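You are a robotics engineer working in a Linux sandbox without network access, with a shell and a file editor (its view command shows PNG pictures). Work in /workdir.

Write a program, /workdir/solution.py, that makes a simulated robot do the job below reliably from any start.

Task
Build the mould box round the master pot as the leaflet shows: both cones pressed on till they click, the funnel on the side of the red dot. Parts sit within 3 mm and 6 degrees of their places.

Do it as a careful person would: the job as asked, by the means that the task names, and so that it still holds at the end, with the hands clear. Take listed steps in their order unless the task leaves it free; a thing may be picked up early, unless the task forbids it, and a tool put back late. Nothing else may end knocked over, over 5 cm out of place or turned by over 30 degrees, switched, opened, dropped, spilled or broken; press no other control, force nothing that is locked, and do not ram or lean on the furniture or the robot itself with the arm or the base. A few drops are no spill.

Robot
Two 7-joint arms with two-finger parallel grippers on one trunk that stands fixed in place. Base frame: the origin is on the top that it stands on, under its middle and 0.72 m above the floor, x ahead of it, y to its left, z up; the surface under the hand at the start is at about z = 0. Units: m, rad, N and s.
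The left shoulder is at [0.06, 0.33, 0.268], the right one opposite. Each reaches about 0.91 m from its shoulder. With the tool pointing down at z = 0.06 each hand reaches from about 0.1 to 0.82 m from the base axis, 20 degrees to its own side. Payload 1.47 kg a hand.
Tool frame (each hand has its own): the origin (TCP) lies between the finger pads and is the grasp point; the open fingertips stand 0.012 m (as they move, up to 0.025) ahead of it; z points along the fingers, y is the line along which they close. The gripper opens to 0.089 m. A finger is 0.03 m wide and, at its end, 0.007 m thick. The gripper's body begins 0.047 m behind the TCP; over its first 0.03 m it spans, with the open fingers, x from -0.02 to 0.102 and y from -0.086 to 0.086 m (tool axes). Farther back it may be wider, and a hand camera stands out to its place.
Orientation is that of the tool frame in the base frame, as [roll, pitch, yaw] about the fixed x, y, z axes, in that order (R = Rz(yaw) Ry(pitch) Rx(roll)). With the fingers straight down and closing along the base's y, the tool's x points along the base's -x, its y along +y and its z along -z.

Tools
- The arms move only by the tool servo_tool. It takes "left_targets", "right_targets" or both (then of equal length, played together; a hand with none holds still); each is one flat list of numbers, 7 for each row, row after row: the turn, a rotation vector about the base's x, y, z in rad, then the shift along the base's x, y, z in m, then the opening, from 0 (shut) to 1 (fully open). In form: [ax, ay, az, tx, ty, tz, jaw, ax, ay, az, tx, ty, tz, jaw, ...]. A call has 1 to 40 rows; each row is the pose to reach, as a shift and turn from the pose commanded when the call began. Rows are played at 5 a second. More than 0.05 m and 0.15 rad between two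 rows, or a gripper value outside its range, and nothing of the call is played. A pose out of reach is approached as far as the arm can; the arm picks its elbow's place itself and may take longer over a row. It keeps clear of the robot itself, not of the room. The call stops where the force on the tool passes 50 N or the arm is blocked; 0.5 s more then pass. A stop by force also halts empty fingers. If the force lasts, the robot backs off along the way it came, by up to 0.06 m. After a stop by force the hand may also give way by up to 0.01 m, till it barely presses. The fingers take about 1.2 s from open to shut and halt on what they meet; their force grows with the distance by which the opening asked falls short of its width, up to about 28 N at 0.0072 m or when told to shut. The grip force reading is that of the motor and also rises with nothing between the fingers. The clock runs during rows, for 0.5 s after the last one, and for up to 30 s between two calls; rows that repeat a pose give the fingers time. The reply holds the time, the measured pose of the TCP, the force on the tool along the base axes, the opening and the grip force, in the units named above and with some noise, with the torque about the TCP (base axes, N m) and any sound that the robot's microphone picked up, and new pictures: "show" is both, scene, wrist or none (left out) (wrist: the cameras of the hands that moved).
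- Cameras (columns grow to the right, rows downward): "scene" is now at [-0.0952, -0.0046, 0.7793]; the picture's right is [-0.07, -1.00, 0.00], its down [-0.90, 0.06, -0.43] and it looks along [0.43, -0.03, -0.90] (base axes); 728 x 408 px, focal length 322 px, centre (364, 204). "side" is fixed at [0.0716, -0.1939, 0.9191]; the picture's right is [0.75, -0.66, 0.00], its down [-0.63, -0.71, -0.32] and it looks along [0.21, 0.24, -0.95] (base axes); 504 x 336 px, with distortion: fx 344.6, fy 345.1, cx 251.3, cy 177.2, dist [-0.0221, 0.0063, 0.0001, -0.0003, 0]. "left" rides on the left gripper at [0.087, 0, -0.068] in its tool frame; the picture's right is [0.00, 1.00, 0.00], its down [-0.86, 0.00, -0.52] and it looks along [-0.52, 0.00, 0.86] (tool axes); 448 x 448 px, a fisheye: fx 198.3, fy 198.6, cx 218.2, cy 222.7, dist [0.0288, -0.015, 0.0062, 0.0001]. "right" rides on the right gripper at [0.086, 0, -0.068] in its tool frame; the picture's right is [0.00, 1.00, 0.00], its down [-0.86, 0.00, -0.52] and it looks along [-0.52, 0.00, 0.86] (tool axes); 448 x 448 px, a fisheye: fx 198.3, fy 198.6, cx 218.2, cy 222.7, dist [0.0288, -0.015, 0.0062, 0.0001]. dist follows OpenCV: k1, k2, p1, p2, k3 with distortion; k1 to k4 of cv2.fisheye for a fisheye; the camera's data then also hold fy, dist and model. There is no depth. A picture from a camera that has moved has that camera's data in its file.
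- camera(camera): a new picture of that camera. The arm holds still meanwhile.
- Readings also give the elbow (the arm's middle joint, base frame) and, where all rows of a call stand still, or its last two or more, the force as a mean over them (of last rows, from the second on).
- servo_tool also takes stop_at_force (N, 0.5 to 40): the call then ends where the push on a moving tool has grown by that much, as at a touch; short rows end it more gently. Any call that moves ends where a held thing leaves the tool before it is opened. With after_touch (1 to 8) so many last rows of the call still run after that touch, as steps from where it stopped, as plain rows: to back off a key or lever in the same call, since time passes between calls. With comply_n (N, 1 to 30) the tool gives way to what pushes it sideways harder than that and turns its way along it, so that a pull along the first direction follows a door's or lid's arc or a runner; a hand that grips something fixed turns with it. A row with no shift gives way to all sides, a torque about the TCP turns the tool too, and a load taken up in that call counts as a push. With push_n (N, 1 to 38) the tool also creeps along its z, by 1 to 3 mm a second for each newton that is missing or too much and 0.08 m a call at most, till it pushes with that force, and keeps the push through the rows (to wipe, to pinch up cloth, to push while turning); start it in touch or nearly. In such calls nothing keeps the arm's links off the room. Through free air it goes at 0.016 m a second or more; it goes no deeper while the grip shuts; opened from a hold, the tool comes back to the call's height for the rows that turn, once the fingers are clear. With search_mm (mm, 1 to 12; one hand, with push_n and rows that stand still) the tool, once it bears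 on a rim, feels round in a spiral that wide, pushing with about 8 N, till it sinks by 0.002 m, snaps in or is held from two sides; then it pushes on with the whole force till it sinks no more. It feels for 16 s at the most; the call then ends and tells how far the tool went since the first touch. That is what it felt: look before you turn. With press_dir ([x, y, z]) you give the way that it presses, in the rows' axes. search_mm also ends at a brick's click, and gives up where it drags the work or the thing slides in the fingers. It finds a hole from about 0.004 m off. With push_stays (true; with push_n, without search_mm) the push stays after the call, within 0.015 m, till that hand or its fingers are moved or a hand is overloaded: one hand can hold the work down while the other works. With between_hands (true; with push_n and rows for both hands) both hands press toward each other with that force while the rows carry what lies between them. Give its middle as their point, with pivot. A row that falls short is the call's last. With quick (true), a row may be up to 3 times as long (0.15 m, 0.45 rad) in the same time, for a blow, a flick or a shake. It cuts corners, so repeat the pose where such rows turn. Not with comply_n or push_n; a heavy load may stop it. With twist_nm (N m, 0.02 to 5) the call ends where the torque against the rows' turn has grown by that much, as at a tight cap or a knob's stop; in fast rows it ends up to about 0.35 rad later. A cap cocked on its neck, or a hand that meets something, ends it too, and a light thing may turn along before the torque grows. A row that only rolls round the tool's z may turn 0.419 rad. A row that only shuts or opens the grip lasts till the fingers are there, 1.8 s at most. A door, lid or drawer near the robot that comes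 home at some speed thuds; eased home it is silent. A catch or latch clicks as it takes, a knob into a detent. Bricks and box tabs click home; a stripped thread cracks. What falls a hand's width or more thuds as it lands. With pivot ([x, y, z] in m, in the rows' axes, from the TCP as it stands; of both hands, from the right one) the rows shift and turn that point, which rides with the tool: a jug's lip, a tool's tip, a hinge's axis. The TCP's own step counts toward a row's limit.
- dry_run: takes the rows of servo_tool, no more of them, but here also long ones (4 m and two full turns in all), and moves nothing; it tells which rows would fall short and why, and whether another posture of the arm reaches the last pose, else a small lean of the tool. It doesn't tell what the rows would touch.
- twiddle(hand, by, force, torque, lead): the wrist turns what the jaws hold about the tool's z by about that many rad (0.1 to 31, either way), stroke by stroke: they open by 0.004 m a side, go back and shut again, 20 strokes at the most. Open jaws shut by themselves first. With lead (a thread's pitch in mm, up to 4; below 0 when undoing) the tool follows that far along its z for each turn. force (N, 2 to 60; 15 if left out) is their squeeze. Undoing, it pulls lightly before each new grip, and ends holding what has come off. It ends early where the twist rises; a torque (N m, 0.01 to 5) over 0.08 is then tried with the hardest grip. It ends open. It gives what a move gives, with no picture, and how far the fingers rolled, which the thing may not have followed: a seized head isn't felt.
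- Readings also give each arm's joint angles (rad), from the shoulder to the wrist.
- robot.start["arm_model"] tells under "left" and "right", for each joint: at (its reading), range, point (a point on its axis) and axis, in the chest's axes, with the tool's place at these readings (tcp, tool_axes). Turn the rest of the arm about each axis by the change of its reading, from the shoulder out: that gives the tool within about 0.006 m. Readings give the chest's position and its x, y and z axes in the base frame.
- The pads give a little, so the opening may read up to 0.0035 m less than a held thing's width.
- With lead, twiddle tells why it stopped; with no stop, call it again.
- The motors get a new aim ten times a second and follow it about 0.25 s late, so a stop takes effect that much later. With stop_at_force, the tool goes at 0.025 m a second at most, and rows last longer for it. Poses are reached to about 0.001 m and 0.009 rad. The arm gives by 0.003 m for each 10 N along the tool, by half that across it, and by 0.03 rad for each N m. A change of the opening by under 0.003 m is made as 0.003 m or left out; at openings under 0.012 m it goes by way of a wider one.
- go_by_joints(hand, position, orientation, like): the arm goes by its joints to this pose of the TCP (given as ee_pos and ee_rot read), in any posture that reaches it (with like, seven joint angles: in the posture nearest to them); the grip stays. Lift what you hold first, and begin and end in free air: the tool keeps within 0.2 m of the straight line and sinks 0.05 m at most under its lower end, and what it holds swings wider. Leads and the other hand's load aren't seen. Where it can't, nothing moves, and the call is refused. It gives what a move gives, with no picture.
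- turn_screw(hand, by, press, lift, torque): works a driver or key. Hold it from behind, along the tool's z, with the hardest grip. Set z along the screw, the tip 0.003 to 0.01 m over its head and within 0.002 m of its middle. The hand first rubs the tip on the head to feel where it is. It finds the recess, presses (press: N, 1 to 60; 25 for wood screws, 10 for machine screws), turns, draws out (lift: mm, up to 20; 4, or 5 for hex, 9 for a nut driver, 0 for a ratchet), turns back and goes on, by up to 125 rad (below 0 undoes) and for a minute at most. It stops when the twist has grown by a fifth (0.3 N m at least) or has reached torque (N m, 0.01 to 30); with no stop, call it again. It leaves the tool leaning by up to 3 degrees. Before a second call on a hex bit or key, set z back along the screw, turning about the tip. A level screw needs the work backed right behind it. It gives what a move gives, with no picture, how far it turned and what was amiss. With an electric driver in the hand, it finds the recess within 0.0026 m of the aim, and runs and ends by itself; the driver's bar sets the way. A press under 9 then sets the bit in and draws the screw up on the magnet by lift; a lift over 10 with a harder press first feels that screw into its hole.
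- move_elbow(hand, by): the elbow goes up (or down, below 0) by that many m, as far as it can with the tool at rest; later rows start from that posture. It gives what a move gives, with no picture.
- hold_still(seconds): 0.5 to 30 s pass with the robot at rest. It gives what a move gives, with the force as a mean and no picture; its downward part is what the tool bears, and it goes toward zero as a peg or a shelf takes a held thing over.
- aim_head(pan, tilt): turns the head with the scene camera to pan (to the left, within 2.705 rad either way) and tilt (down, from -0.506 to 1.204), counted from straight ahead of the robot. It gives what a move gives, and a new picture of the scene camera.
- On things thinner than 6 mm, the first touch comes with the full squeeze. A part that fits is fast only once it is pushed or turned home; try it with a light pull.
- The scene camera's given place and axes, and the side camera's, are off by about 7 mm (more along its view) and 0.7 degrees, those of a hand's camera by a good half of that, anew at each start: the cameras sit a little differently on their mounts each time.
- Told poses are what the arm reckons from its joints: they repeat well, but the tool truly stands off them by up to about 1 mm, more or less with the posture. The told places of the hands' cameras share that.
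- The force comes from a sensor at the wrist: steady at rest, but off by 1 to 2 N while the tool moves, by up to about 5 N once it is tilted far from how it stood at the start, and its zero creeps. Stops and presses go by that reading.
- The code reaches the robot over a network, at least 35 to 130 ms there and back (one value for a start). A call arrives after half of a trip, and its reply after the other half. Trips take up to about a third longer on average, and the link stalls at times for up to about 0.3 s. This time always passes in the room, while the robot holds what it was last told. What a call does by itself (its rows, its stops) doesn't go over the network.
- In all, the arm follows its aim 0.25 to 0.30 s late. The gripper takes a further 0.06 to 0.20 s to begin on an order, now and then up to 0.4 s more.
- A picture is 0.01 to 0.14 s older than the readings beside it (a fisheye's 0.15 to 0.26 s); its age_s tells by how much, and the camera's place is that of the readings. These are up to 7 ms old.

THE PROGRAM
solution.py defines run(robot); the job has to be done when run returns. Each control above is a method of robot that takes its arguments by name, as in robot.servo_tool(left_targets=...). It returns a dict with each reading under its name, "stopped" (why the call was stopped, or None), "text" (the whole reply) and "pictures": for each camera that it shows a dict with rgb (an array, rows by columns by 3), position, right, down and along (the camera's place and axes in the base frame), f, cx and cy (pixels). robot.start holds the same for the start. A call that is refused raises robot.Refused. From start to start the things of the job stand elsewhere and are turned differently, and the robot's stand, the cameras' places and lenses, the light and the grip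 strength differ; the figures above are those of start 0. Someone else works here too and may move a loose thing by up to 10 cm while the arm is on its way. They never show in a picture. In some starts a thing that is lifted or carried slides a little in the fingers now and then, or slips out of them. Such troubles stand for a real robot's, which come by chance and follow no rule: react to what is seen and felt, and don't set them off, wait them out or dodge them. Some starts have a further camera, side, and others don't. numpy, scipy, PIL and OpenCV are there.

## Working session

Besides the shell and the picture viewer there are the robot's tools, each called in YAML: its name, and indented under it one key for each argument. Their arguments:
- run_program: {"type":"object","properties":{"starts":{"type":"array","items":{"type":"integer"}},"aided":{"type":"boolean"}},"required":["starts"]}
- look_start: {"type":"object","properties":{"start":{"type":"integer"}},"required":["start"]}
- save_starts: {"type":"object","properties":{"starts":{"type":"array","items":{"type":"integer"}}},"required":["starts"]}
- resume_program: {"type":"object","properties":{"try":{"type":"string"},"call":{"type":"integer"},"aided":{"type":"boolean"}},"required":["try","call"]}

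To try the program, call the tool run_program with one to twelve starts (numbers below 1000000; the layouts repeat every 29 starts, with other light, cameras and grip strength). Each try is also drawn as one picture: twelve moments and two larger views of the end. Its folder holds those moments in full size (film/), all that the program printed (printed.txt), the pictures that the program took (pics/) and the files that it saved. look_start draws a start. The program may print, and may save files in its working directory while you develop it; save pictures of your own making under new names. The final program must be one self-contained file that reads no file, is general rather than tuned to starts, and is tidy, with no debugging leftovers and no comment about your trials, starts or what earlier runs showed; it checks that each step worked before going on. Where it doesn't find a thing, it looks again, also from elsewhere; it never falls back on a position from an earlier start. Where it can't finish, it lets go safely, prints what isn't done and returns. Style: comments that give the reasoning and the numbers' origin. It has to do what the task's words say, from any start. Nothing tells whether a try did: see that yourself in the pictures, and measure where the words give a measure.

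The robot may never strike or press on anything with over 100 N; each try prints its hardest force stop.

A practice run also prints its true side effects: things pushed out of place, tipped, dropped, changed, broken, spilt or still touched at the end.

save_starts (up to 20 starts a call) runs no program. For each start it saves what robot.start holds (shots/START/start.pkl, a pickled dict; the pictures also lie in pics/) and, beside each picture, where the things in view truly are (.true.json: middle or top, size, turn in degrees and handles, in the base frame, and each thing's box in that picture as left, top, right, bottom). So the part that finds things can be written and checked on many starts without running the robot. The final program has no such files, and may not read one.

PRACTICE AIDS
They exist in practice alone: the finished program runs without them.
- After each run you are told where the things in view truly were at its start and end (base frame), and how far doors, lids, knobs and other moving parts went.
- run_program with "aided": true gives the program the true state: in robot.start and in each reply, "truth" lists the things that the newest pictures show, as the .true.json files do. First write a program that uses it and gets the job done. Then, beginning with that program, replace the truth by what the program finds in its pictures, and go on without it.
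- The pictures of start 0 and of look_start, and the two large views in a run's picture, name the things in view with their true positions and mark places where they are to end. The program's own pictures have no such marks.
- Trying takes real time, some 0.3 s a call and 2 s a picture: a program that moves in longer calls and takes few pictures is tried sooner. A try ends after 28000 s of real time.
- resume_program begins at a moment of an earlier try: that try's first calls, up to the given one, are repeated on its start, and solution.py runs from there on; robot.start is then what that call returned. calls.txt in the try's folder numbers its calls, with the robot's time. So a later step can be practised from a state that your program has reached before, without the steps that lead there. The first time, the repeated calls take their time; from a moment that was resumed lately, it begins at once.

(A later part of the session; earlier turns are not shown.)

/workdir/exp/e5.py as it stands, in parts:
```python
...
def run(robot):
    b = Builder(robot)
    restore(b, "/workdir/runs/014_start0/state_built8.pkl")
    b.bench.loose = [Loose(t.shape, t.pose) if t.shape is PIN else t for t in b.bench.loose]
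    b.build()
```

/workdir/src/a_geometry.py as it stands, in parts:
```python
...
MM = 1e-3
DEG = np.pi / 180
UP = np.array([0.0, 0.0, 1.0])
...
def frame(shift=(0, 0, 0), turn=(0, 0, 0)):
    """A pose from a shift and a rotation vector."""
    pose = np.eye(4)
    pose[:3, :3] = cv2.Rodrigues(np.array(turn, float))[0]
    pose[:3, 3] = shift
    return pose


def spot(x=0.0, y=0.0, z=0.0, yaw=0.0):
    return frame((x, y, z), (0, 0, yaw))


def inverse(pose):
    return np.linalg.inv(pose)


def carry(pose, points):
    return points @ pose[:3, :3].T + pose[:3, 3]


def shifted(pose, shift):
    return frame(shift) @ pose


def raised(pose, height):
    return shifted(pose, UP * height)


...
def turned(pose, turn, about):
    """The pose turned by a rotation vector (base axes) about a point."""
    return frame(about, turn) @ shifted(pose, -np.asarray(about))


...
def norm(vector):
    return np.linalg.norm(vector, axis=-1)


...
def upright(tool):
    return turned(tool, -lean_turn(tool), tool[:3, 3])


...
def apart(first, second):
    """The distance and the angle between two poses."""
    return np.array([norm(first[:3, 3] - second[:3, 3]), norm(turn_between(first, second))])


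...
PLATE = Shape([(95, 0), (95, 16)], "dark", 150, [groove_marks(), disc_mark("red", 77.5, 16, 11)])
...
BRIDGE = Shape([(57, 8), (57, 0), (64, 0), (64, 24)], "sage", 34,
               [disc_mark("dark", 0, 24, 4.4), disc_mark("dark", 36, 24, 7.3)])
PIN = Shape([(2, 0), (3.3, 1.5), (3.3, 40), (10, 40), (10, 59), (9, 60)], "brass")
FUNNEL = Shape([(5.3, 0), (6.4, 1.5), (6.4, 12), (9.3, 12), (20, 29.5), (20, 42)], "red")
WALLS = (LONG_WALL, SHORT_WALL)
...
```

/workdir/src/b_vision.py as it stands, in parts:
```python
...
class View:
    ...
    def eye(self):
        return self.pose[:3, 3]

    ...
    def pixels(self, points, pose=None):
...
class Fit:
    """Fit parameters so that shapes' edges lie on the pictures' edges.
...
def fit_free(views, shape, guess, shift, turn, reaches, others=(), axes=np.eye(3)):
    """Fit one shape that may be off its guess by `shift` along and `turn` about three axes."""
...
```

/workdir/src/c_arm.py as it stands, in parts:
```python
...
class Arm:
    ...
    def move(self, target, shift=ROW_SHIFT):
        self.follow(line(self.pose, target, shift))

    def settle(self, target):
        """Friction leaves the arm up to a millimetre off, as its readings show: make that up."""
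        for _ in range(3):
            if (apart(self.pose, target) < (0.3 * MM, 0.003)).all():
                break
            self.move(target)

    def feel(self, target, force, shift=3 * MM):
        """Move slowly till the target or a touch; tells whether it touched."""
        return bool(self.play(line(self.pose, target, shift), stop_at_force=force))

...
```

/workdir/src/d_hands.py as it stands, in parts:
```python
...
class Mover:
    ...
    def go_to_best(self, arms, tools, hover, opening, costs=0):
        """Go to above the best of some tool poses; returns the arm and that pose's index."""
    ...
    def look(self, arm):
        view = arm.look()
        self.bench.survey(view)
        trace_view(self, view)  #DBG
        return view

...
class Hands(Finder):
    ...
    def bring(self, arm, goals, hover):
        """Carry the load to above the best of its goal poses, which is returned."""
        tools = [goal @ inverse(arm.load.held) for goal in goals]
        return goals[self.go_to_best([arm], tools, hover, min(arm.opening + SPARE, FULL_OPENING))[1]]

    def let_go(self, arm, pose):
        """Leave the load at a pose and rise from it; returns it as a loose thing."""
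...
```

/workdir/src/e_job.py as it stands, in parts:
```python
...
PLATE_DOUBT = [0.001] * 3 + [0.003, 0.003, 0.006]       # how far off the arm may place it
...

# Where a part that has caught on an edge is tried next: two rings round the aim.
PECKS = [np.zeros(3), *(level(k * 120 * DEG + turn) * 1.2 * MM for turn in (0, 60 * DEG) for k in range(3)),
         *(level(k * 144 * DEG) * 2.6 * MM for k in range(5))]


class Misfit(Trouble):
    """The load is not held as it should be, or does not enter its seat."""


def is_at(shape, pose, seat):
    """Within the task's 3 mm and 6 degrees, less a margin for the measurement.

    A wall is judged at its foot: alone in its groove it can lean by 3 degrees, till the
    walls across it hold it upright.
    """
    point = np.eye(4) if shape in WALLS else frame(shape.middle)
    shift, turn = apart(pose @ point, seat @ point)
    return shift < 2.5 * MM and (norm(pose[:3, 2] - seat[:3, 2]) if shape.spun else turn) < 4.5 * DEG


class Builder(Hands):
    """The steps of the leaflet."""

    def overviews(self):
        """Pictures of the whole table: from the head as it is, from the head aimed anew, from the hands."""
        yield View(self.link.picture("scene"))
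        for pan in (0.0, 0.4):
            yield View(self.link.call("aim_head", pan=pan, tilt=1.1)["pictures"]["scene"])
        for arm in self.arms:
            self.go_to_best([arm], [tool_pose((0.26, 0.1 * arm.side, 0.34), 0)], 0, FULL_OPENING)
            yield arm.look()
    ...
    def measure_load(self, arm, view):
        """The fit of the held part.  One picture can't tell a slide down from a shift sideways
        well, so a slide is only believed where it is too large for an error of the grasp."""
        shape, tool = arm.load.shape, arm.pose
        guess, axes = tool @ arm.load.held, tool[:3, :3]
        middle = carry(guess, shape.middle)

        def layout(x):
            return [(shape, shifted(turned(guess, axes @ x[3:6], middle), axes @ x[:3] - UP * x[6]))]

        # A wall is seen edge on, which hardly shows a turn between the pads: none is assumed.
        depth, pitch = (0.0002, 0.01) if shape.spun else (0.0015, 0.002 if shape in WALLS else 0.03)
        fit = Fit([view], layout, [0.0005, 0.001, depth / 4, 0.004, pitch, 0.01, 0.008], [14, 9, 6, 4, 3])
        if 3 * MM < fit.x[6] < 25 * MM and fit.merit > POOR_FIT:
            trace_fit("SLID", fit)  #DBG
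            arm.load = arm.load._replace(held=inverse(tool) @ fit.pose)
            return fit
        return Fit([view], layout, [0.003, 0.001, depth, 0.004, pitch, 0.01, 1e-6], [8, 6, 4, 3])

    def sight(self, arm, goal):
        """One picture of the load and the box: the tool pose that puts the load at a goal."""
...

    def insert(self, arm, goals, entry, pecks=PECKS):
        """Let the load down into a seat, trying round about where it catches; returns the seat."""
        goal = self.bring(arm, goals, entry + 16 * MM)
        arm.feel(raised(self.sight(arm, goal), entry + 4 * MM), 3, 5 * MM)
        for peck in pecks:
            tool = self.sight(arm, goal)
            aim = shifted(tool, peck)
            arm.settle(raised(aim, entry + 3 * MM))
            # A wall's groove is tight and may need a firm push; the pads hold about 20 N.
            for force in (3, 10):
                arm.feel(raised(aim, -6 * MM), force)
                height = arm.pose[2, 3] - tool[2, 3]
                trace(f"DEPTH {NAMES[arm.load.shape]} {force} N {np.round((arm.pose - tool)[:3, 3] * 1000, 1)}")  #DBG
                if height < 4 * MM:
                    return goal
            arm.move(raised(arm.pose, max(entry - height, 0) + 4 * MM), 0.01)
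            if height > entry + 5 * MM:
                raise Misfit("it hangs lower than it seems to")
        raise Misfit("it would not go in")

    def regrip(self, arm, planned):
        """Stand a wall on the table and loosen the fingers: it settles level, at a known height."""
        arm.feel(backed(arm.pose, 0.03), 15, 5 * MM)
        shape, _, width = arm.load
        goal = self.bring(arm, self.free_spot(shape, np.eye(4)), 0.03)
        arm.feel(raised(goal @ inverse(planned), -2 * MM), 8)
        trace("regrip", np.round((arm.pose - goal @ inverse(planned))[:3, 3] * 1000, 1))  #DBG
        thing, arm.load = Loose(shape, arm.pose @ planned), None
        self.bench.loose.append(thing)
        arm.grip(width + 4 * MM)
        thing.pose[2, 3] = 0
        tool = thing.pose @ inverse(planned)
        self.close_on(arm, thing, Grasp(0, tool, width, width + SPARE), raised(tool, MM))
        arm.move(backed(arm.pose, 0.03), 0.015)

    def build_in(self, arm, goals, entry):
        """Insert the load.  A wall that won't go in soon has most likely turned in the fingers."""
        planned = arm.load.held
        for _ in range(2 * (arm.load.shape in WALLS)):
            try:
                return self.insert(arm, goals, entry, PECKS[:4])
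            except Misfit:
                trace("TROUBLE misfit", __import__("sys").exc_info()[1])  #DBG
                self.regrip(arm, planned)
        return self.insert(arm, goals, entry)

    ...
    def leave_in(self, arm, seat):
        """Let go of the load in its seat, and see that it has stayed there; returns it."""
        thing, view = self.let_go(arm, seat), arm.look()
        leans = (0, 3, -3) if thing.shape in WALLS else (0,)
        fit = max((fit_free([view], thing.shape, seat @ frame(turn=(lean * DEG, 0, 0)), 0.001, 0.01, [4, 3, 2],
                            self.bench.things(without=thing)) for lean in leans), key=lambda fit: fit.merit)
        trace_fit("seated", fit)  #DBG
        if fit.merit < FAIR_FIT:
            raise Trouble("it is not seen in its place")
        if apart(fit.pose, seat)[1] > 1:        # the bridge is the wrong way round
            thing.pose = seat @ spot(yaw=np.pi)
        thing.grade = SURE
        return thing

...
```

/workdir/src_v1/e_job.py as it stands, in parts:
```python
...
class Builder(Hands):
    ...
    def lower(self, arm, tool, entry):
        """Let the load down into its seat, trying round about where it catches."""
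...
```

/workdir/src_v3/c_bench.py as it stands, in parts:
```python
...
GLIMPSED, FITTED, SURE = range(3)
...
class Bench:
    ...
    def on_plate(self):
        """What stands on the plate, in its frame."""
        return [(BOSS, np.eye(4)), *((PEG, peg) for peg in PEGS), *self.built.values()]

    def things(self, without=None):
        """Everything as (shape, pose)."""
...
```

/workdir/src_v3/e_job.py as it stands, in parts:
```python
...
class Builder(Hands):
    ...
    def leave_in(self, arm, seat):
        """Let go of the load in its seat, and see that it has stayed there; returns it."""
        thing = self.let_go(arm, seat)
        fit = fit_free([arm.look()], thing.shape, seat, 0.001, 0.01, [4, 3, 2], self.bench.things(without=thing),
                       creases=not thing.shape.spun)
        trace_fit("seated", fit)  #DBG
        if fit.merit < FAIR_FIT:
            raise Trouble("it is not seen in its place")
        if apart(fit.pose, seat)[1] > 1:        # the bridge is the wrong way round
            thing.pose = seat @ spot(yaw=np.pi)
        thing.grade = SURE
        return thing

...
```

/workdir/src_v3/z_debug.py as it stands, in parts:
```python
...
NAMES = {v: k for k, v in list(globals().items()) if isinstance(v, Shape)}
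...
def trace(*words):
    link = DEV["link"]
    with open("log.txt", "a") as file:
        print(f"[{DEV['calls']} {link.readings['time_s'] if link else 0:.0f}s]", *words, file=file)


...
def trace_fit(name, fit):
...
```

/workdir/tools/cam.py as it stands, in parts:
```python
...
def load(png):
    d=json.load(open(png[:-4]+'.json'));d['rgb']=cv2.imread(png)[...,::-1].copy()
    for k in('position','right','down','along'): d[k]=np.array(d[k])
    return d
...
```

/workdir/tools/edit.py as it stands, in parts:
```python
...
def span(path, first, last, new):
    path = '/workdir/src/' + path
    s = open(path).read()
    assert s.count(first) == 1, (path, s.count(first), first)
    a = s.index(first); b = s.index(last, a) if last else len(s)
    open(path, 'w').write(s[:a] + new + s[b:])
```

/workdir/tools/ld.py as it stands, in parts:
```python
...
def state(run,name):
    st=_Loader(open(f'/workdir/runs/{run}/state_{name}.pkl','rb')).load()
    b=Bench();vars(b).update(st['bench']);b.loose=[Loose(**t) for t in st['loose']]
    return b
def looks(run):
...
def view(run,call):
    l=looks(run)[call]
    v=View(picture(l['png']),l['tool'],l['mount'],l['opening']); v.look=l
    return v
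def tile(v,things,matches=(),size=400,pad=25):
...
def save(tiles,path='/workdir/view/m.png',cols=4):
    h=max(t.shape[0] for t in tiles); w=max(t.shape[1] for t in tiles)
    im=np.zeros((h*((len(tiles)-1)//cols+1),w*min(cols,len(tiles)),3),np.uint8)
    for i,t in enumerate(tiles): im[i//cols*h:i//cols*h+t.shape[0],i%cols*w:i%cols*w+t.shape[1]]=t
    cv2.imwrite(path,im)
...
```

View /workdir/view/m.png

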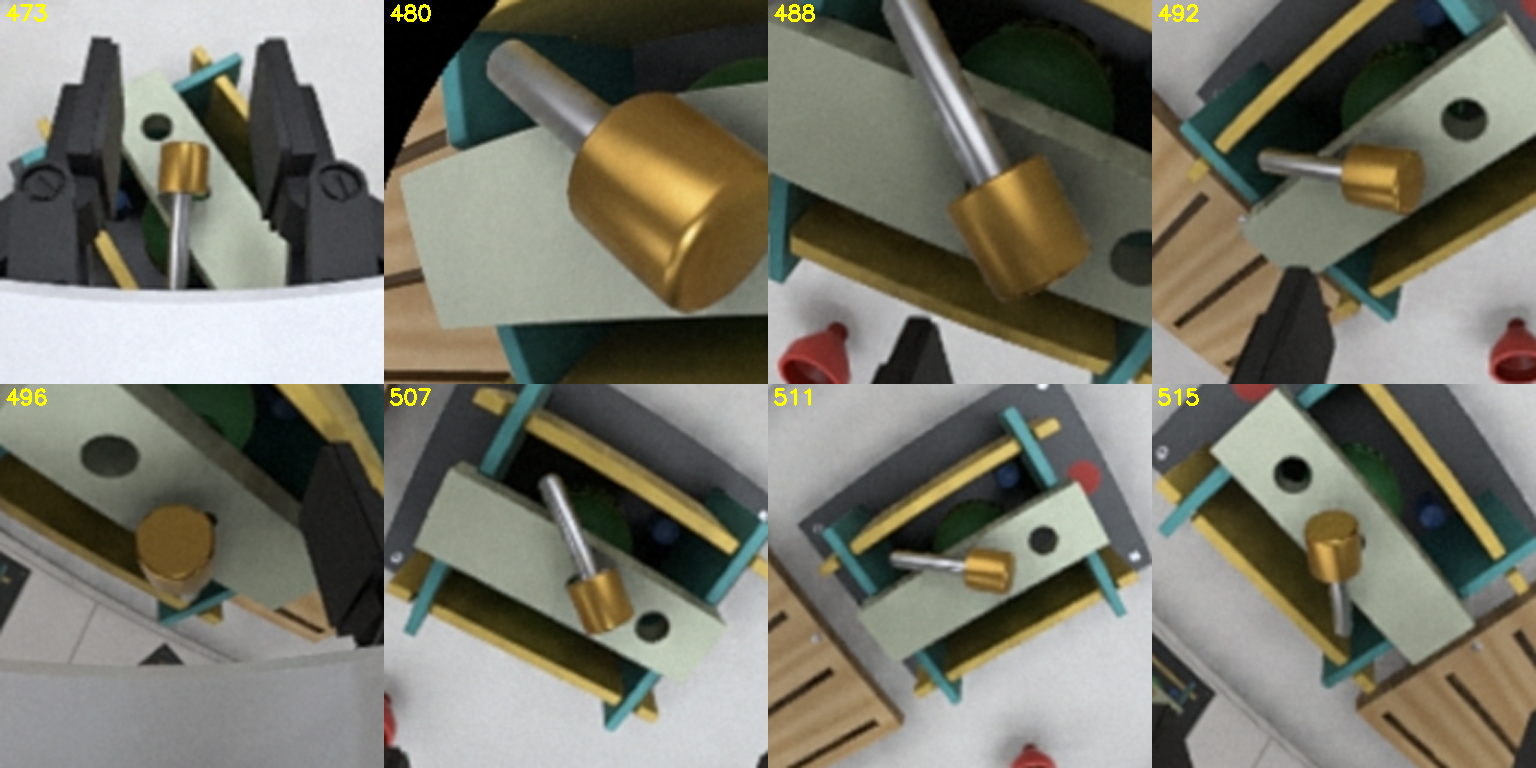

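```bash
cd /workdir && cat tools/heldtest.py | head -40; cat > /tmp/a.py <<'EOF'
from tools.ld import *
run='034_start77'
T=[]
L=looks(run)
for c in (573,576,584):
    v=view(run,c)
    shape,held,w=v.look['load']
    tool=v.tool
    guess, axes = tool @ held, tool[:3, :3]
    middle = carry(guess, shape.middle)
    def layout(x):
        return [(shape, shifted(turned(guess, axes @ x[3:6], middle), axes @ x[:3] - UP * x[6]))]
    f=Fit([v], layout, [0.0005, 0.001, 0.00005, 0.004, 0.01, 0.01, 0.008], [14, 9, 6, 4, 3])
    print(c,v.opening,(f.x*1000).round(1),f.swell,f.merit)
    T.append(tile(v,[(shape,f.pose)],f.matches,450))
    g0=guess
    for s in (0,4,8,12):
      for dx in (0,):
        guess=raised(g0,-s*MM);middle = carry(guess, shape.middle)
        f=Fit([v], layout, [0.002, 0.001, 0.00005, 0.004, 0.01, 0.01, 0.008], [8, 6, 4, 3])
        print('   ',s,(f.x*1000).round(1),round(f.swell,1),round(f.merit,2))
    T.append(tile(v,[(shape,f.pose)],f.matches,450))
save(T,cols=4)
EOF
python3 /tmp/a.py
```

```text
from tools.heldset import *
S.trace_fit=lambda *a:None
class A: pass
res=[]
for v in cases(['028','029','030'],WALLS):
    shape,held,w=v.look['load']; pose=v.tool@held
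    tilt=round(np.arctan2(v.tool[2,0],-v.tool[2,2])/DEG)
    row=[]
    for slide,pitch in ((0,0),(.003,0),(.008,0)):
        arm=A(); arm.pose=v.tool
        pinch=carry(v.tool,UP*0.012)
        before=raised(turned(pose,v.tool[:3,1]*pitch,pinch),slide)
        arm.load=Load(shape,inverse(v.tool)@before,w)
        fit=Builder.measure_load(None,arm,v)
        c=np.array([[shape.high[0],0,0],[-shape.high[0],0,0]])
        e=(carry(inverse(pose)@fit.pose,c)-c)*1000
        row.append((e[:,0].mean(),e[:,2].mean(),(e[0,2]-e[1,2])/2,fit.merit))
    res.append(row)
    if len(sys.argv)>1 and (abs(np.array(row)[:,:3]).max()>float(sys.argv[1])):
        print(f'{v.name:12} {NAMES[shape][0]} t{tilt:3}',' | '.join('%4.1f %4.1f %4.1f %.2f'%r for r in row))
res=np.array(res)
print('median abs',np.round(np.median(abs(res),0),2).tolist()); print('90%',np.round(np.percentile(abs(res[...,:3]),90,axis=0),1).tolist())
573 0.0388 [-0.6 -0.3  0.  -2.3  6.4 -0.   0.6] -0.04787350153817045 0.6620714720437196
    0 [-1.3 -0.3  0.  -2.5  4.5 -0.   1.3] 0.2 0.66
    4 [-1.3 -0.3 -0.  -2.5  5.1  0.  -2.7] 0.2 0.66
    8 [-1.3 -0.3 -0.  -2.6  4.8 -0.  -6.7] 0.2 0.66
    12 [ -1.4  -0.3  -0.   -2.5   4.3  -0.  -10.6] 0.2 0.66
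576 0.0384 [-0.4 -0.4 -0.  -2.8 14.2  0.  -4.7] 0.08183448660354027 0.7137819564117055
    0 [-1.  -0.4 -0.  -2.8 12.5  0.  -4.1] 0.3 0.7
    4 [-1.  -0.4 -0.  -2.7 12.7  0.  -8.1] 0.3 0.7
    8 [-4.6  0.  -0.  -0.1 14.8 -0.2 -6. ] -0.1 0.41
    12 [-3.3  1.5  0.   0.  -0.8  0.   3.3] -0.2 0.13
584 0.0384 [-0.4 -0.4 -0.  -2.6 16.1  0.  -4.6] 0.11401721912103463 0.7427297181391715
    0 [-1.1 -0.4 -0.  -2.2 14.6  0.  -4. ] 0.3 0.75
    4 [-1.1 -0.4 -0.  -2.2 14.8 -0.  -8. ] 0.3 0.75
    8 [ -5.4   0.1  -0.    0.4 -19.8   0.1  -1.6] -0.3 0.14
    12 [-6.2  0.2  0.  -0.3  0.3 -0.   6. ] -0.3 0.14
```

View /workdir/view/m.png

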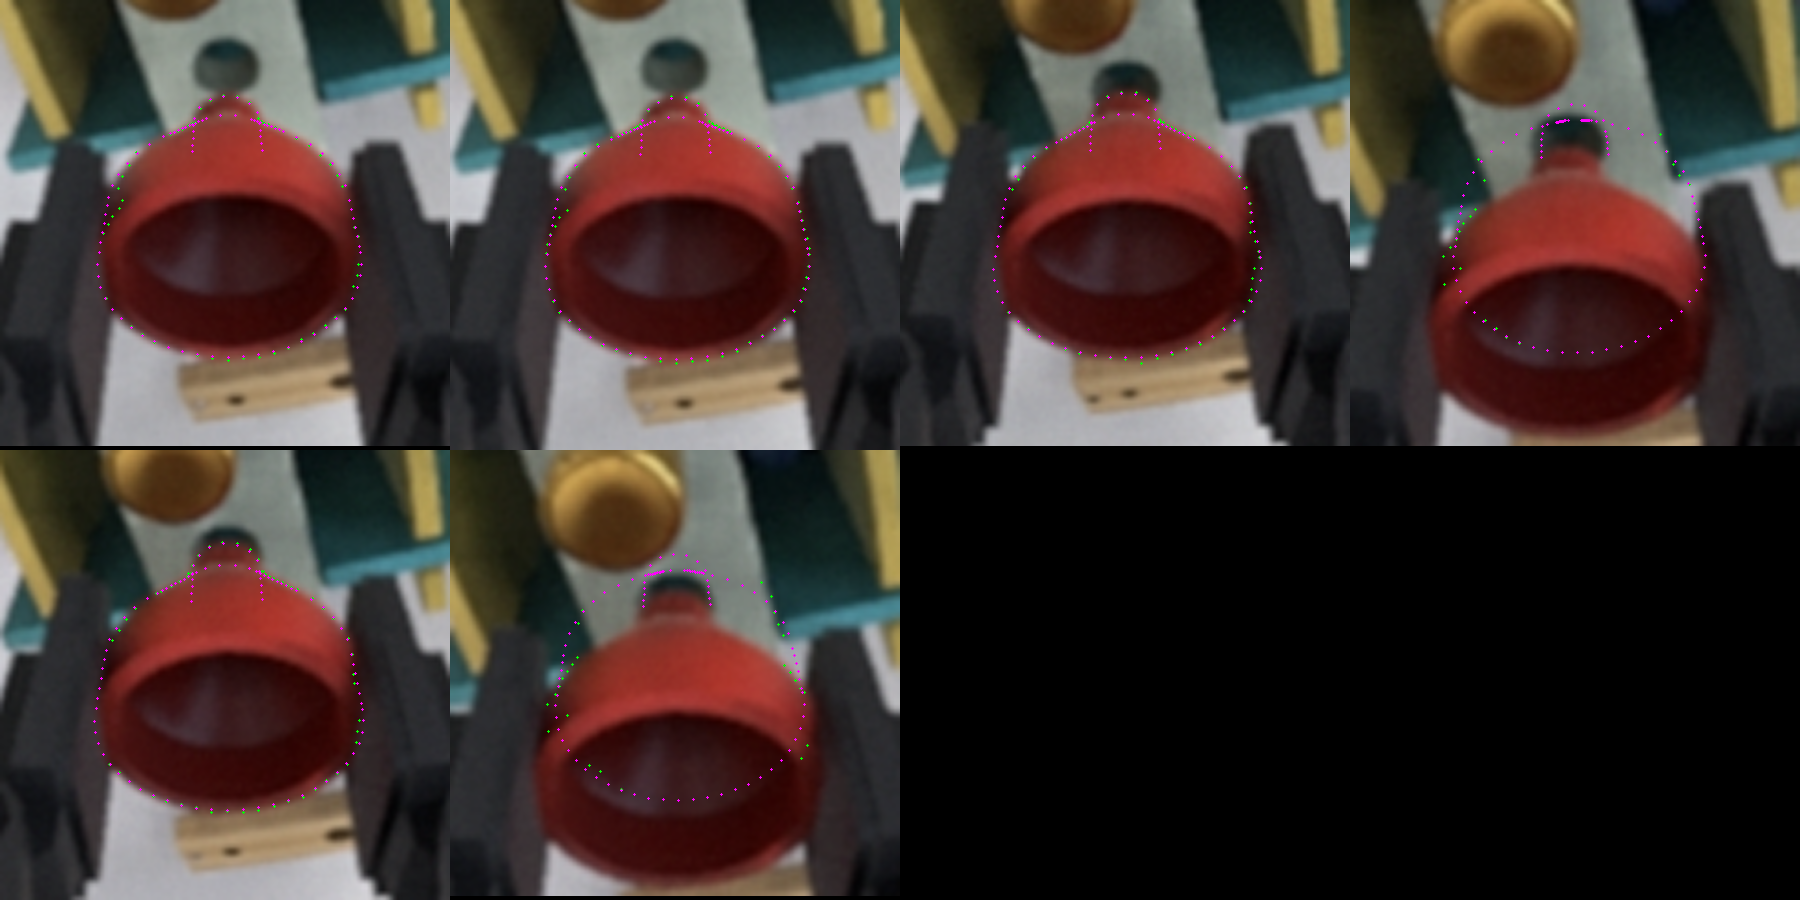

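```bash
cd /workdir && cat tools/heldset.py; cat > /tmp/a.py <<'EOF'
from tools.ld import *
S.trace_fit=lambda *a:None
T=[]
for d in sorted(glob.glob('runs/03[04]_start*')+glob.glob('runs/029_start*')):
    run=d[5:]
    if not os.path.exists(d+'/state_built8.pkl'): continue
    b=state(run,'built8')
    L=looks(run)
    cs=[c for c in sorted(L) if L[c]['load'] and L[c]['load'][0] is PIN and L[c]['tool'][2,3]<0.19 and norm(L[c]['tool'][:2,3]-b.plate[:2,3])<0.04][:2]
    out=[]
    for c in cs:
        v=view(run,c)
        pin=(PIN,v.tool@v.look['load'][1])
        parts=b.on_plate()
        res=[]
        for box,doubt in (([(PLATE,np.eye(4)),*(p for p in parts if not p[0].spun)],PLATE_DOUBT),([p for p in parts if p[0] is BRIDGE],[0.0015,0.0015,0.0005,0.002,0.002,0.008])):
            others=[(s,b.plate@p) for s,p in parts if not any(p is q for _,q in box)]
            mid=frame(UP*0.096*(len(box)==1))
            f=Fit([v],lambda x:[(s,b.plate@mid@frame(x[:3],x[3:])@inverse(mid)@p) for s,p in box],doubt,[4,3,2],[*others,pin])
            k=[s for s,_ in box].index(BRIDGE)
            pose=f.layout(f.x)[k][1]
            hole=carry(inverse(b.plate),carry(pose,UP*0.024))-UP*0.096
            res.append(f'{hole[0]*1000:4.1f} {hole[1]*1000:4.1f} {hole[2]*1000:4.1f} m{f.merit:.2f} n{f.count:3}')
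            if c==cs[0]:
                P=v.pixels(carry(pose,BRIDGE.marks[0][1])); x0,y0=(P.mean(0)-15).astype(int); sc=5
                im=cv2.resize(bgr(v)[y0:y0+30,x0:x0+30],None,fx=sc,fy=sc,interpolation=cv2.INTER_CUBIC)
                for q in P: cv2.circle(im,tuple(int(a) for a in np.round((q-(x0,y0)+.5)*sc-.5)),1,(0,255,0) if len(box)==1 else (255,0,255),-1)
                cv2.putText(im,run[-2:],(2,12),0,0.45,(0,255,255),1)
                T.append(im)
        out.append(' | '.join(res))
    print(run[:3]+'/'+run[9:].ljust(2),'  ||  '.join(out))
save(T,cols=10)
EOF
python3 /tmp/a.py
```

```text
from tools.ld import *
def cases(runs, shapes):
    out=[]
    for d in sorted(sum((glob.glob(f'/workdir/runs/{r}_start*') for r in runs),[])):
        run=os.path.basename(d); last=None
        for c,l in looks(run).items():
            if l['load'] and l['load'][0] in shapes:
                if last is None:
                    v=View(picture(l['png']),l['tool'],l['mount'],l['opening']); v.look=l; v.name=f'{run[:3]}/{run[9:]}:{c}'
                    out.append(v)
                last=c
            else: last=None
    return out
029/11  1.7  1.2 -0.8 m0.74 n 39 |  1.9  1.1 -0.3 m0.74 n 37  ||   1.6  1.3 -0.4 m0.75 n 58 |  1.6  1.3 -0.3 m0.74 n 35
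029/18  0.0 -0.1 -0.5 m0.82 n 47 |  0.1 -0.3 -0.1 m0.91 n 30  ||  -0.5 -0.1  0.4 m0.73 n 63 | -0.3 -0.1  0.1 m0.80 n 27
029/23 -0.2  0.4 -0.4 m0.65 n 97 | -0.2  0.3 -0.2 m0.69 n 42  ||  -0.4  0.5  0.1 m0.72 n110 | -0.5  0.4  0.1 m0.74 n 41
029/25  0.0  0.6 -0.1 m0.74 n100 | -0.1  0.4  0.0 m0.84 n 46  ||  -0.1  0.7  0.4 m0.71 n126 | -0.2  0.5  0.2 m0.67 n 47
029/26  0.4  0.4  0.4 m0.75 n105 |  0.3  0.2  0.1 m0.83 n 50  ||   0.2  0.6 -0.1 m0.73 n126 |  0.3  0.5  0.2 m0.75 n 48
029/5  -0.5  0.6 -1.3 m0.71 n100 | -1.1  0.6 -0.4 m0.64 n 38  ||  -1.0  0.6  0.3 m0.63 n121 | -1.1  0.4  0.2 m0.81 n 33
030/65 -0.1  1.0  0.9 m0.69 n106 | -0.0  0.5 -0.0 m0.81 n 49  ||  -0.2  1.0  0.9 m0.70 n131 | -0.3  0.5  0.2 m0.73 n 46
030/67  0.1  0.2 -0.6 m0.71 n 93 |  0.6  0.1 -0.2 m0.68 n 49  ||   0.4  0.3  0.2 m0.66 n130 |  0.8  0.2  0.3 m0.71 n 44
030/68 -0.0  0.3  0.2 m0.71 n 51 |  0.1  0.1 -0.0 m0.74 n 44  ||   0.4  0.3  0.3 m0.67 n 78 |  0.1  0.1  0.3 m0.71 n 39
030/70 -0.5  0.2 -0.5 m0.74 n 82 | -0.5  0.2 -0.2 m0.79 n 42  ||  -0.4  0.2 -0.1 m0.72 n122 | -0.5  0.0  0.2 m0.88 n 40
030/71 -0.3  0.3  0.5 m0.63 n 77 | -0.2  0.1 -0.0 m0.70 n 34  ||  -0.1  0.4  0.2 m0.67 n 90 | -0.2  0.5  0.0 m0.75 n 31
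030/73  0.9  1.3 -0.1 m0.59 n114 |  1.2  1.1 -0.1 m0.89 n 43  ||   0.3  1.4 -0.6 m0.68 n125 |  0.5  1.5  0.2 m0.66 n 44
030/74 -0.1  0.4 -0.3 m0.69 n 83 |  0.0  0.3 -0.1 m0.76 n 40  ||  -0.5  0.5  0.7 m0.75 n102 | -0.1  0.4  0.0 m0.75 n 36
030/82  0.0 -0.7 -0.4 m0.71 n 79 |  0.0 -0.7  0.0 m0.77 n 40  ||   0.3 -0.4 -0.1 m0.71 n 91 |  0.2 -0.4  0.1 m0.80 n 40
034/58  0.1 -0.6 -0.6 m0.68 n 71 | -0.0 -0.6 -0.1 m0.67 n 42  ||   0.0  0.1 -0.3 m0.72 n113 | -0.1  0.1  0.2 m0.78 n 41
034/59 -0.5  1.1 -1.1 m0.59 n 96 | -1.1  0.9 -0.4 m0.58 n 43  ||  -0.5  0.9 -0.6 m0.69 n102 | -0.9  0.7 -0.0 m0.78 n 35
034/61  0.5  0.4  0.5 m0.71 n121 |  0.4  0.4  0.1 m0.86 n 48  ||   0.6  0.6 -0.0 m0.71 n129 |  0.7  0.5  0.1 m0.84 n 46
034/64 -0.6 -0.1  0.2 m0.69 n 96 | -0.7  0.2  0.1 m0.68 n 42  ||  -0.4 -0.1  0.2 m0.67 n129 | -0.3  0.3  0.4 m0.67 n 41
034/66  0.1 -1.2 -0.2 m0.61 n114 |  0.0 -1.3 -0.1 m0.75 n 47  ||   1.0 -0.6  0.1 m0.66 n136 |  0.5 -0.9  0.3 m0.68 n 48
034/75 -0.1  0.2 -0.4 m0.68 n 49 |  0.0  0.1 -0.1 m0.68 n 39  ||   0.9 -0.3  0.1 m0.63 n 79 |  0.5 -0.2  0.1 m0.65 n 35
034/77  0.3  0.2  0.6 m0.75 n 71 |  0.5  0.1  0.0 m0.79 n 37  ||   0.1  0.4  0.6 m0.69 n 75 |  0.4  0.2 -0.1 m0.74 n 30
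034/78 -0.4 -0.2 -0.9 m0.59 n 77 | -0.6 -0.2 -0.2 m0.71 n 35  ||  -0.9  0.1 -0.2 m0.69 n 91 | -0.9  0.1 -0.1 m0.84 n 33
034/80 -0.5  2.4  0.7 m0.61 n108 | -0.3  2.1  0.1 m0.65 n 46  ||  -0.5  2.5  1.0 m0.63 n116 | -0.4  2.0  0.2 m0.69 n 39
034/85  1.0 -0.0 -0.4 m0.59 n100 |  1.5 -0.0 -0.2 m0.57 n 29  ||   1.6  0.2  0.0 m0.59 n125 |  1.8  0.3 -0.2 m0.89 n 30
034/86 -1.0  0.8  0.1 m0.57 n 75 | -1.1  0.7  0.3 m0.65 n 42  ||  -0.5  0.2  0.5 m0.60 n113 | -0.9  0.2  0.4 m0.74 n 41
```

View /workdir/view/m.png

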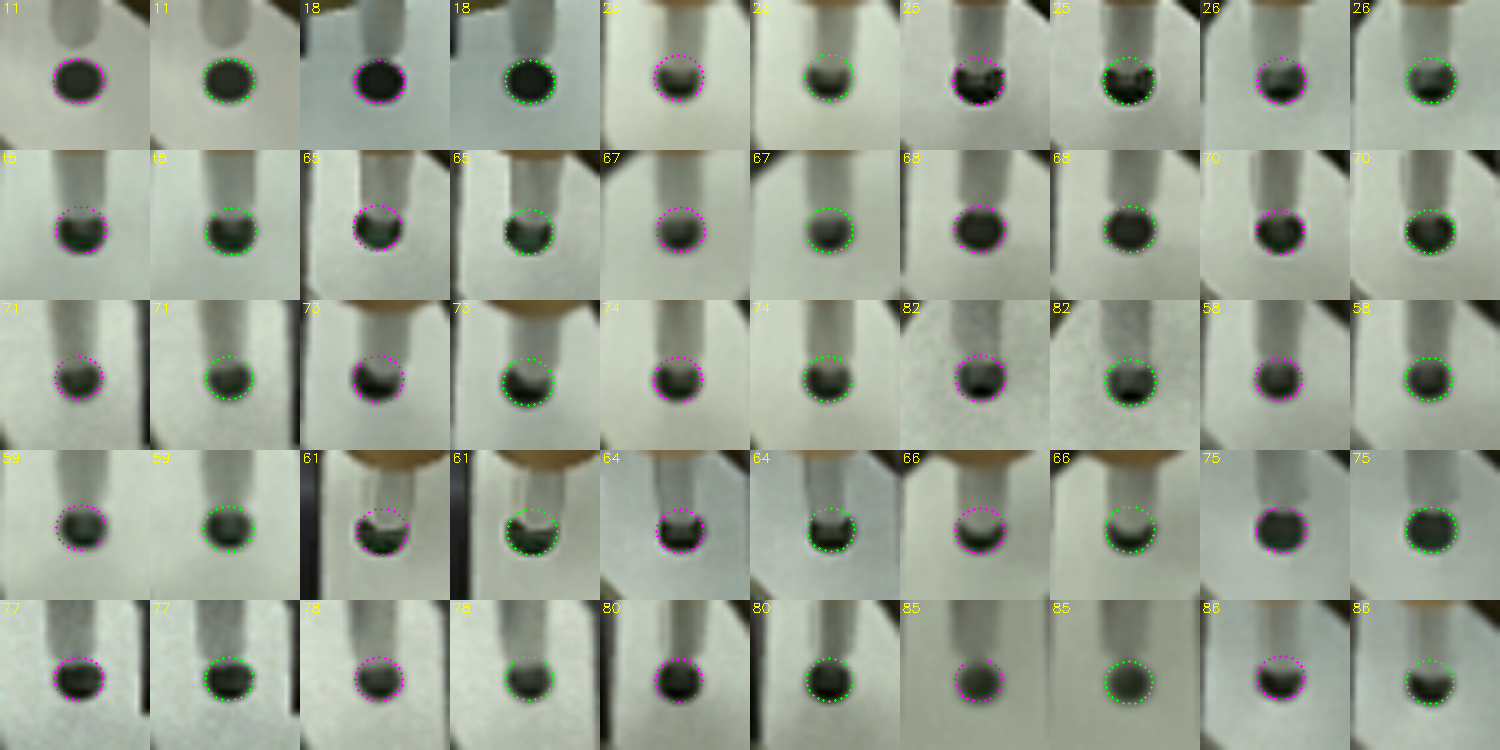

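```bash
cd /workdir && rm -rf src_v4 && cp -r src src_v4 && cat tools/edit.py && cat > /tmp/e.py <<'EOF'
from tools.edit import *
J='src/e_job.py'; V='src/b_vision.py'; H='src/d_hands.py'
span(J,'# Where a part that has caught on an edge','for k in range(5))]','''# Where a part that has caught on an edge is tried next, in mm along and across the pads.  Along
# them a part can slide or turn, and the camera sees that least well.
PECKS = np.array([(0, 0), (1.5, 0), (-1.5, 0), (0, 1.2), (0, -1.2), (3, 0), (-3, 0), (0, 2.4), (0, -2.4)]) * MM''')
span(J,'    A wall is judged at its foot',"    return shift < 2.5 * MM",'''    A wall is judged at both ends of its foot: alone in its groove it can lean by 3 degrees,
    till the walls across it hold it upright.
    """
    points = shape.box[0] * (1, 0, 0) if shape in WALLS else shape.middle
    turn = norm(pose[:3, 2] - seat[:3, 2]) if shape.spun else apart(pose, seat)[1]
    return norm(carry(pose, points) - carry(seat, points)).max() < 2.5 * MM and turn < 4.5 * DEG''')
EOF
grep -n "def span" -A12 tools/edit.py
```

```text
def sub(path, old, new):
    path = '/workdir/src/' + path
    s = open(path).read()
    assert s.count(old) == 1, (path, s.count(old), old)
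    open(path, 'w').write(s.replace(old, new))
def span(path, first, last, new):
    path = '/workdir/src/' + path
    s = open(path).read()
    assert s.count(first) == 1, (path, s.count(first), first)
    a = s.index(first); b = s.index(last, a) if last else len(s)
    open(path, 'w').write(s[:a] + new + s[b:])
6:def span(path, first, last, new):
7-    path = '/workdir/src/' + path
8-    s = open(path).read()
9-    assert s.count(first) == 1, (path, s.count(first), first)
10-    a = s.index(first); b = s.index(last, a) if last else len(s)
11-    open(path, 'w').write(s[:a] + new + s[b:])
```

```bash
cd /workdir && cat > /tmp/e.py <<'EOF'
from tools.edit import *
J='e_job.py'; V='b_vision.py'; H='d_hands.py'
span(J,'# Where a part that has caught on an edge','\n\nclass Misfit','''# Where a part that has caught on an edge is tried next, in mm along and across the pads.  Along
# them a part can slide or turn, and the camera sees that least well.
PECKS = np.array([(0, 0), (1.5, 0), (-1.5, 0), (0, 1.2), (0, -1.2), (3, 0), (-3, 0), (0, 2.4), (0, -2.4)]) * MM
SEATED = 4 * MM         # a part that has come this near to its depth is in; a cone clicks from here
''')
span(J,'    A wall is judged at its foot',"\n\nclass Builder",'''    A wall is judged at both ends of its foot: alone in its groove it can lean by 3 degrees,
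    till the walls across it hold it upright.
    """
    points = shape.box[0] * (1, 0, 0) if shape in WALLS else shape.middle
    turn = norm(pose[:3, 2] - seat[:3, 2]) if shape.spun else apart(pose, seat)[1]
    return norm(carry(pose, points) - carry(seat, points)).max() < 2.5 * MM and turn < 4.5 * DEG


def fit_seated(views, shape, seat, others):
    """The fit of a part that should be in its seat."""
    guesses = [seat @ frame(turn=(lean * DEG, 0, 0)) for lean in ((0, 3, -3) if shape in WALLS else (0,))]
    return max((fit_free(views, shape, guess, 0.001, 0.01, [4, 3, 2], others) for guess in guesses),
               key=lambda fit: fit.merit)
''')
sub(J,'''        """The fit of the held part.  One picture can't tell a slide down from a shift sideways
        well, so a slide is only believed where it is too large for an error of the grasp."""''',
'''        """The fit of the held part.  One picture can't tell a slide up or down from a shift sideways
        well, so a slide is only believed where it is too large for an error of the grasp."""''')
sub(J,'if 3 * MM < fit.x[6] < 25 * MM and','if 3 * MM < abs(fit.x[6]) < 25 * MM and')
span(J,'    def insert(self','    def regrip(','''    def lower(self, arm, aim, entry):
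        """Feel the way down to a tool pose, from just above the first touch."""
        # The arm stops 0.3 s late, so at the usual pace a touch peaks near the 20 N at which the
        # pads slip.  That would turn a slender part, so those creep past the rim of their hole.
        if arm.load.shape in (PIN, FUNNEL) and arm.feel(raised(aim, entry - 4 * MM), 5, 0.5 * MM):
            return
        for force in (3, 10):       # a wall's groove is tight and may need the firmer push
            if arm.pose[2, 3] > aim[2, 3] + SEATED:
                arm.feel(raised(aim, -6 * MM), force)
                trace(f"DEPTH {NAMES[arm.load.shape]} {force} N {np.round((arm.pose - aim)[:3, 3] * 1000, 1)}")  #DBG

    def insert(self, arm, goals, entry, pecks=PECKS):
        """Let the load down into a seat, trying round about where it catches; returns the seat."""
        goal = self.bring(arm, goals, entry + 16 * MM)
        arm.feel(raised(self.sight(arm, goal), entry + 4 * MM), 3, 5 * MM)
        for along, across in pecks:
            tool = self.sight(arm, goal)
            aim = shifted(tool, along * np.cross(tool[:3, 1], UP) + across * tool[:3, 1])
            arm.settle(raised(aim, entry + 3 * MM))
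            self.lower(arm, aim, entry)
            height = arm.pose[2, 3] - aim[2, 3]
            if height <= SEATED:
                return goal
            trace(f"CAUGHT {NAMES[arm.load.shape]} {np.round((arm.pose - tool)[:3, 3] * 1000, 1)}")  #DBG
            arm.move(raised(arm.pose, max(entry - height, 0) + 4 * MM), 0.01)
            if height > entry + 5 * MM:
                raise Misfit("it hangs lower than it seems to")
        raise Misfit("it would not go in")

''')
sub(J,'PECKS[:4]','PECKS[:5]')
span(J,'        thing, view = self.let_go(arm, seat), arm.look()','        trace_fit("seated"','''        thing = self.let_go(arm, seat)
        views = [arm.look()]
        if thing.shape in WALLS:        # seen edge on, a wall with one end up on the rim looks seated
            with contextlib.suppress(Trouble):
                aside = [shifted(arm.pose, side * 0.06 * seat[:3, 1] + UP * more)
                         for more in (0, 0.03) for side in (1, -1)]
                views.append(self.go_to_best([arm], aside, 0, arm.opening)[0].look())
        fit = fit_seated(views, thing.shape, seat, self.bench.things(without=thing))
''')
sub(J,'''        if apart(fit.pose, seat)[1] > 1:        # the bridge is the wrong way round
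            thing.pose = seat @ spot(yaw=np.pi)
        thing.grade = SURE
''','''        trace("   foot", np.round((carry(inverse(seat) @ fit.pose, thing.shape.box[0] * (1, 0, 0)) - thing.shape.box[0] * (1, 0, 0)).ravel() * 1000, 1), len(views))  #DBG
        thing.pose, thing.grade = fit.pose, SURE
''')
EOF
grep -n "def let_go" -B2 -A10 src/d_hands.py | head -5; sed -n '/def leave_in/,/return thing/p' src/e_job.py
```

```text
443-        return goals[self.go_to_best([arm], tools, hover, min(arm.opening + SPARE, FULL_OPENING))[1]]
444-
445:    def let_go(self, arm, pose):
446-        """Leave the load at a pose and rise from it; returns it as a loose thing."""
447-        thing, arm.load = Loose(arm.load.shape, pose), None
    def leave_in(self, arm, seat):
        """Let go of the load in its seat, and see that it has stayed there; returns it."""
        thing, view = self.let_go(arm, seat), arm.look()
        leans = (0, 3, -3) if thing.shape in WALLS else (0,)
        fit = max((fit_free([view], thing.shape, seat @ frame(turn=(lean * DEG, 0, 0)), 0.001, 0.01, [4, 3, 2],
                            self.bench.things(without=thing)) for lean in leans), key=lambda fit: fit.merit)
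        trace_fit("seated", fit)  #DBG
        if fit.merit < FAIR_FIT:
            raise Trouble("it is not seen in its place")
        if apart(fit.pose, seat)[1] > 1:        # the bridge is the wrong way round
            thing.pose = seat @ spot(yaw=np.pi)
        thing.grade = SURE
        return thing
```

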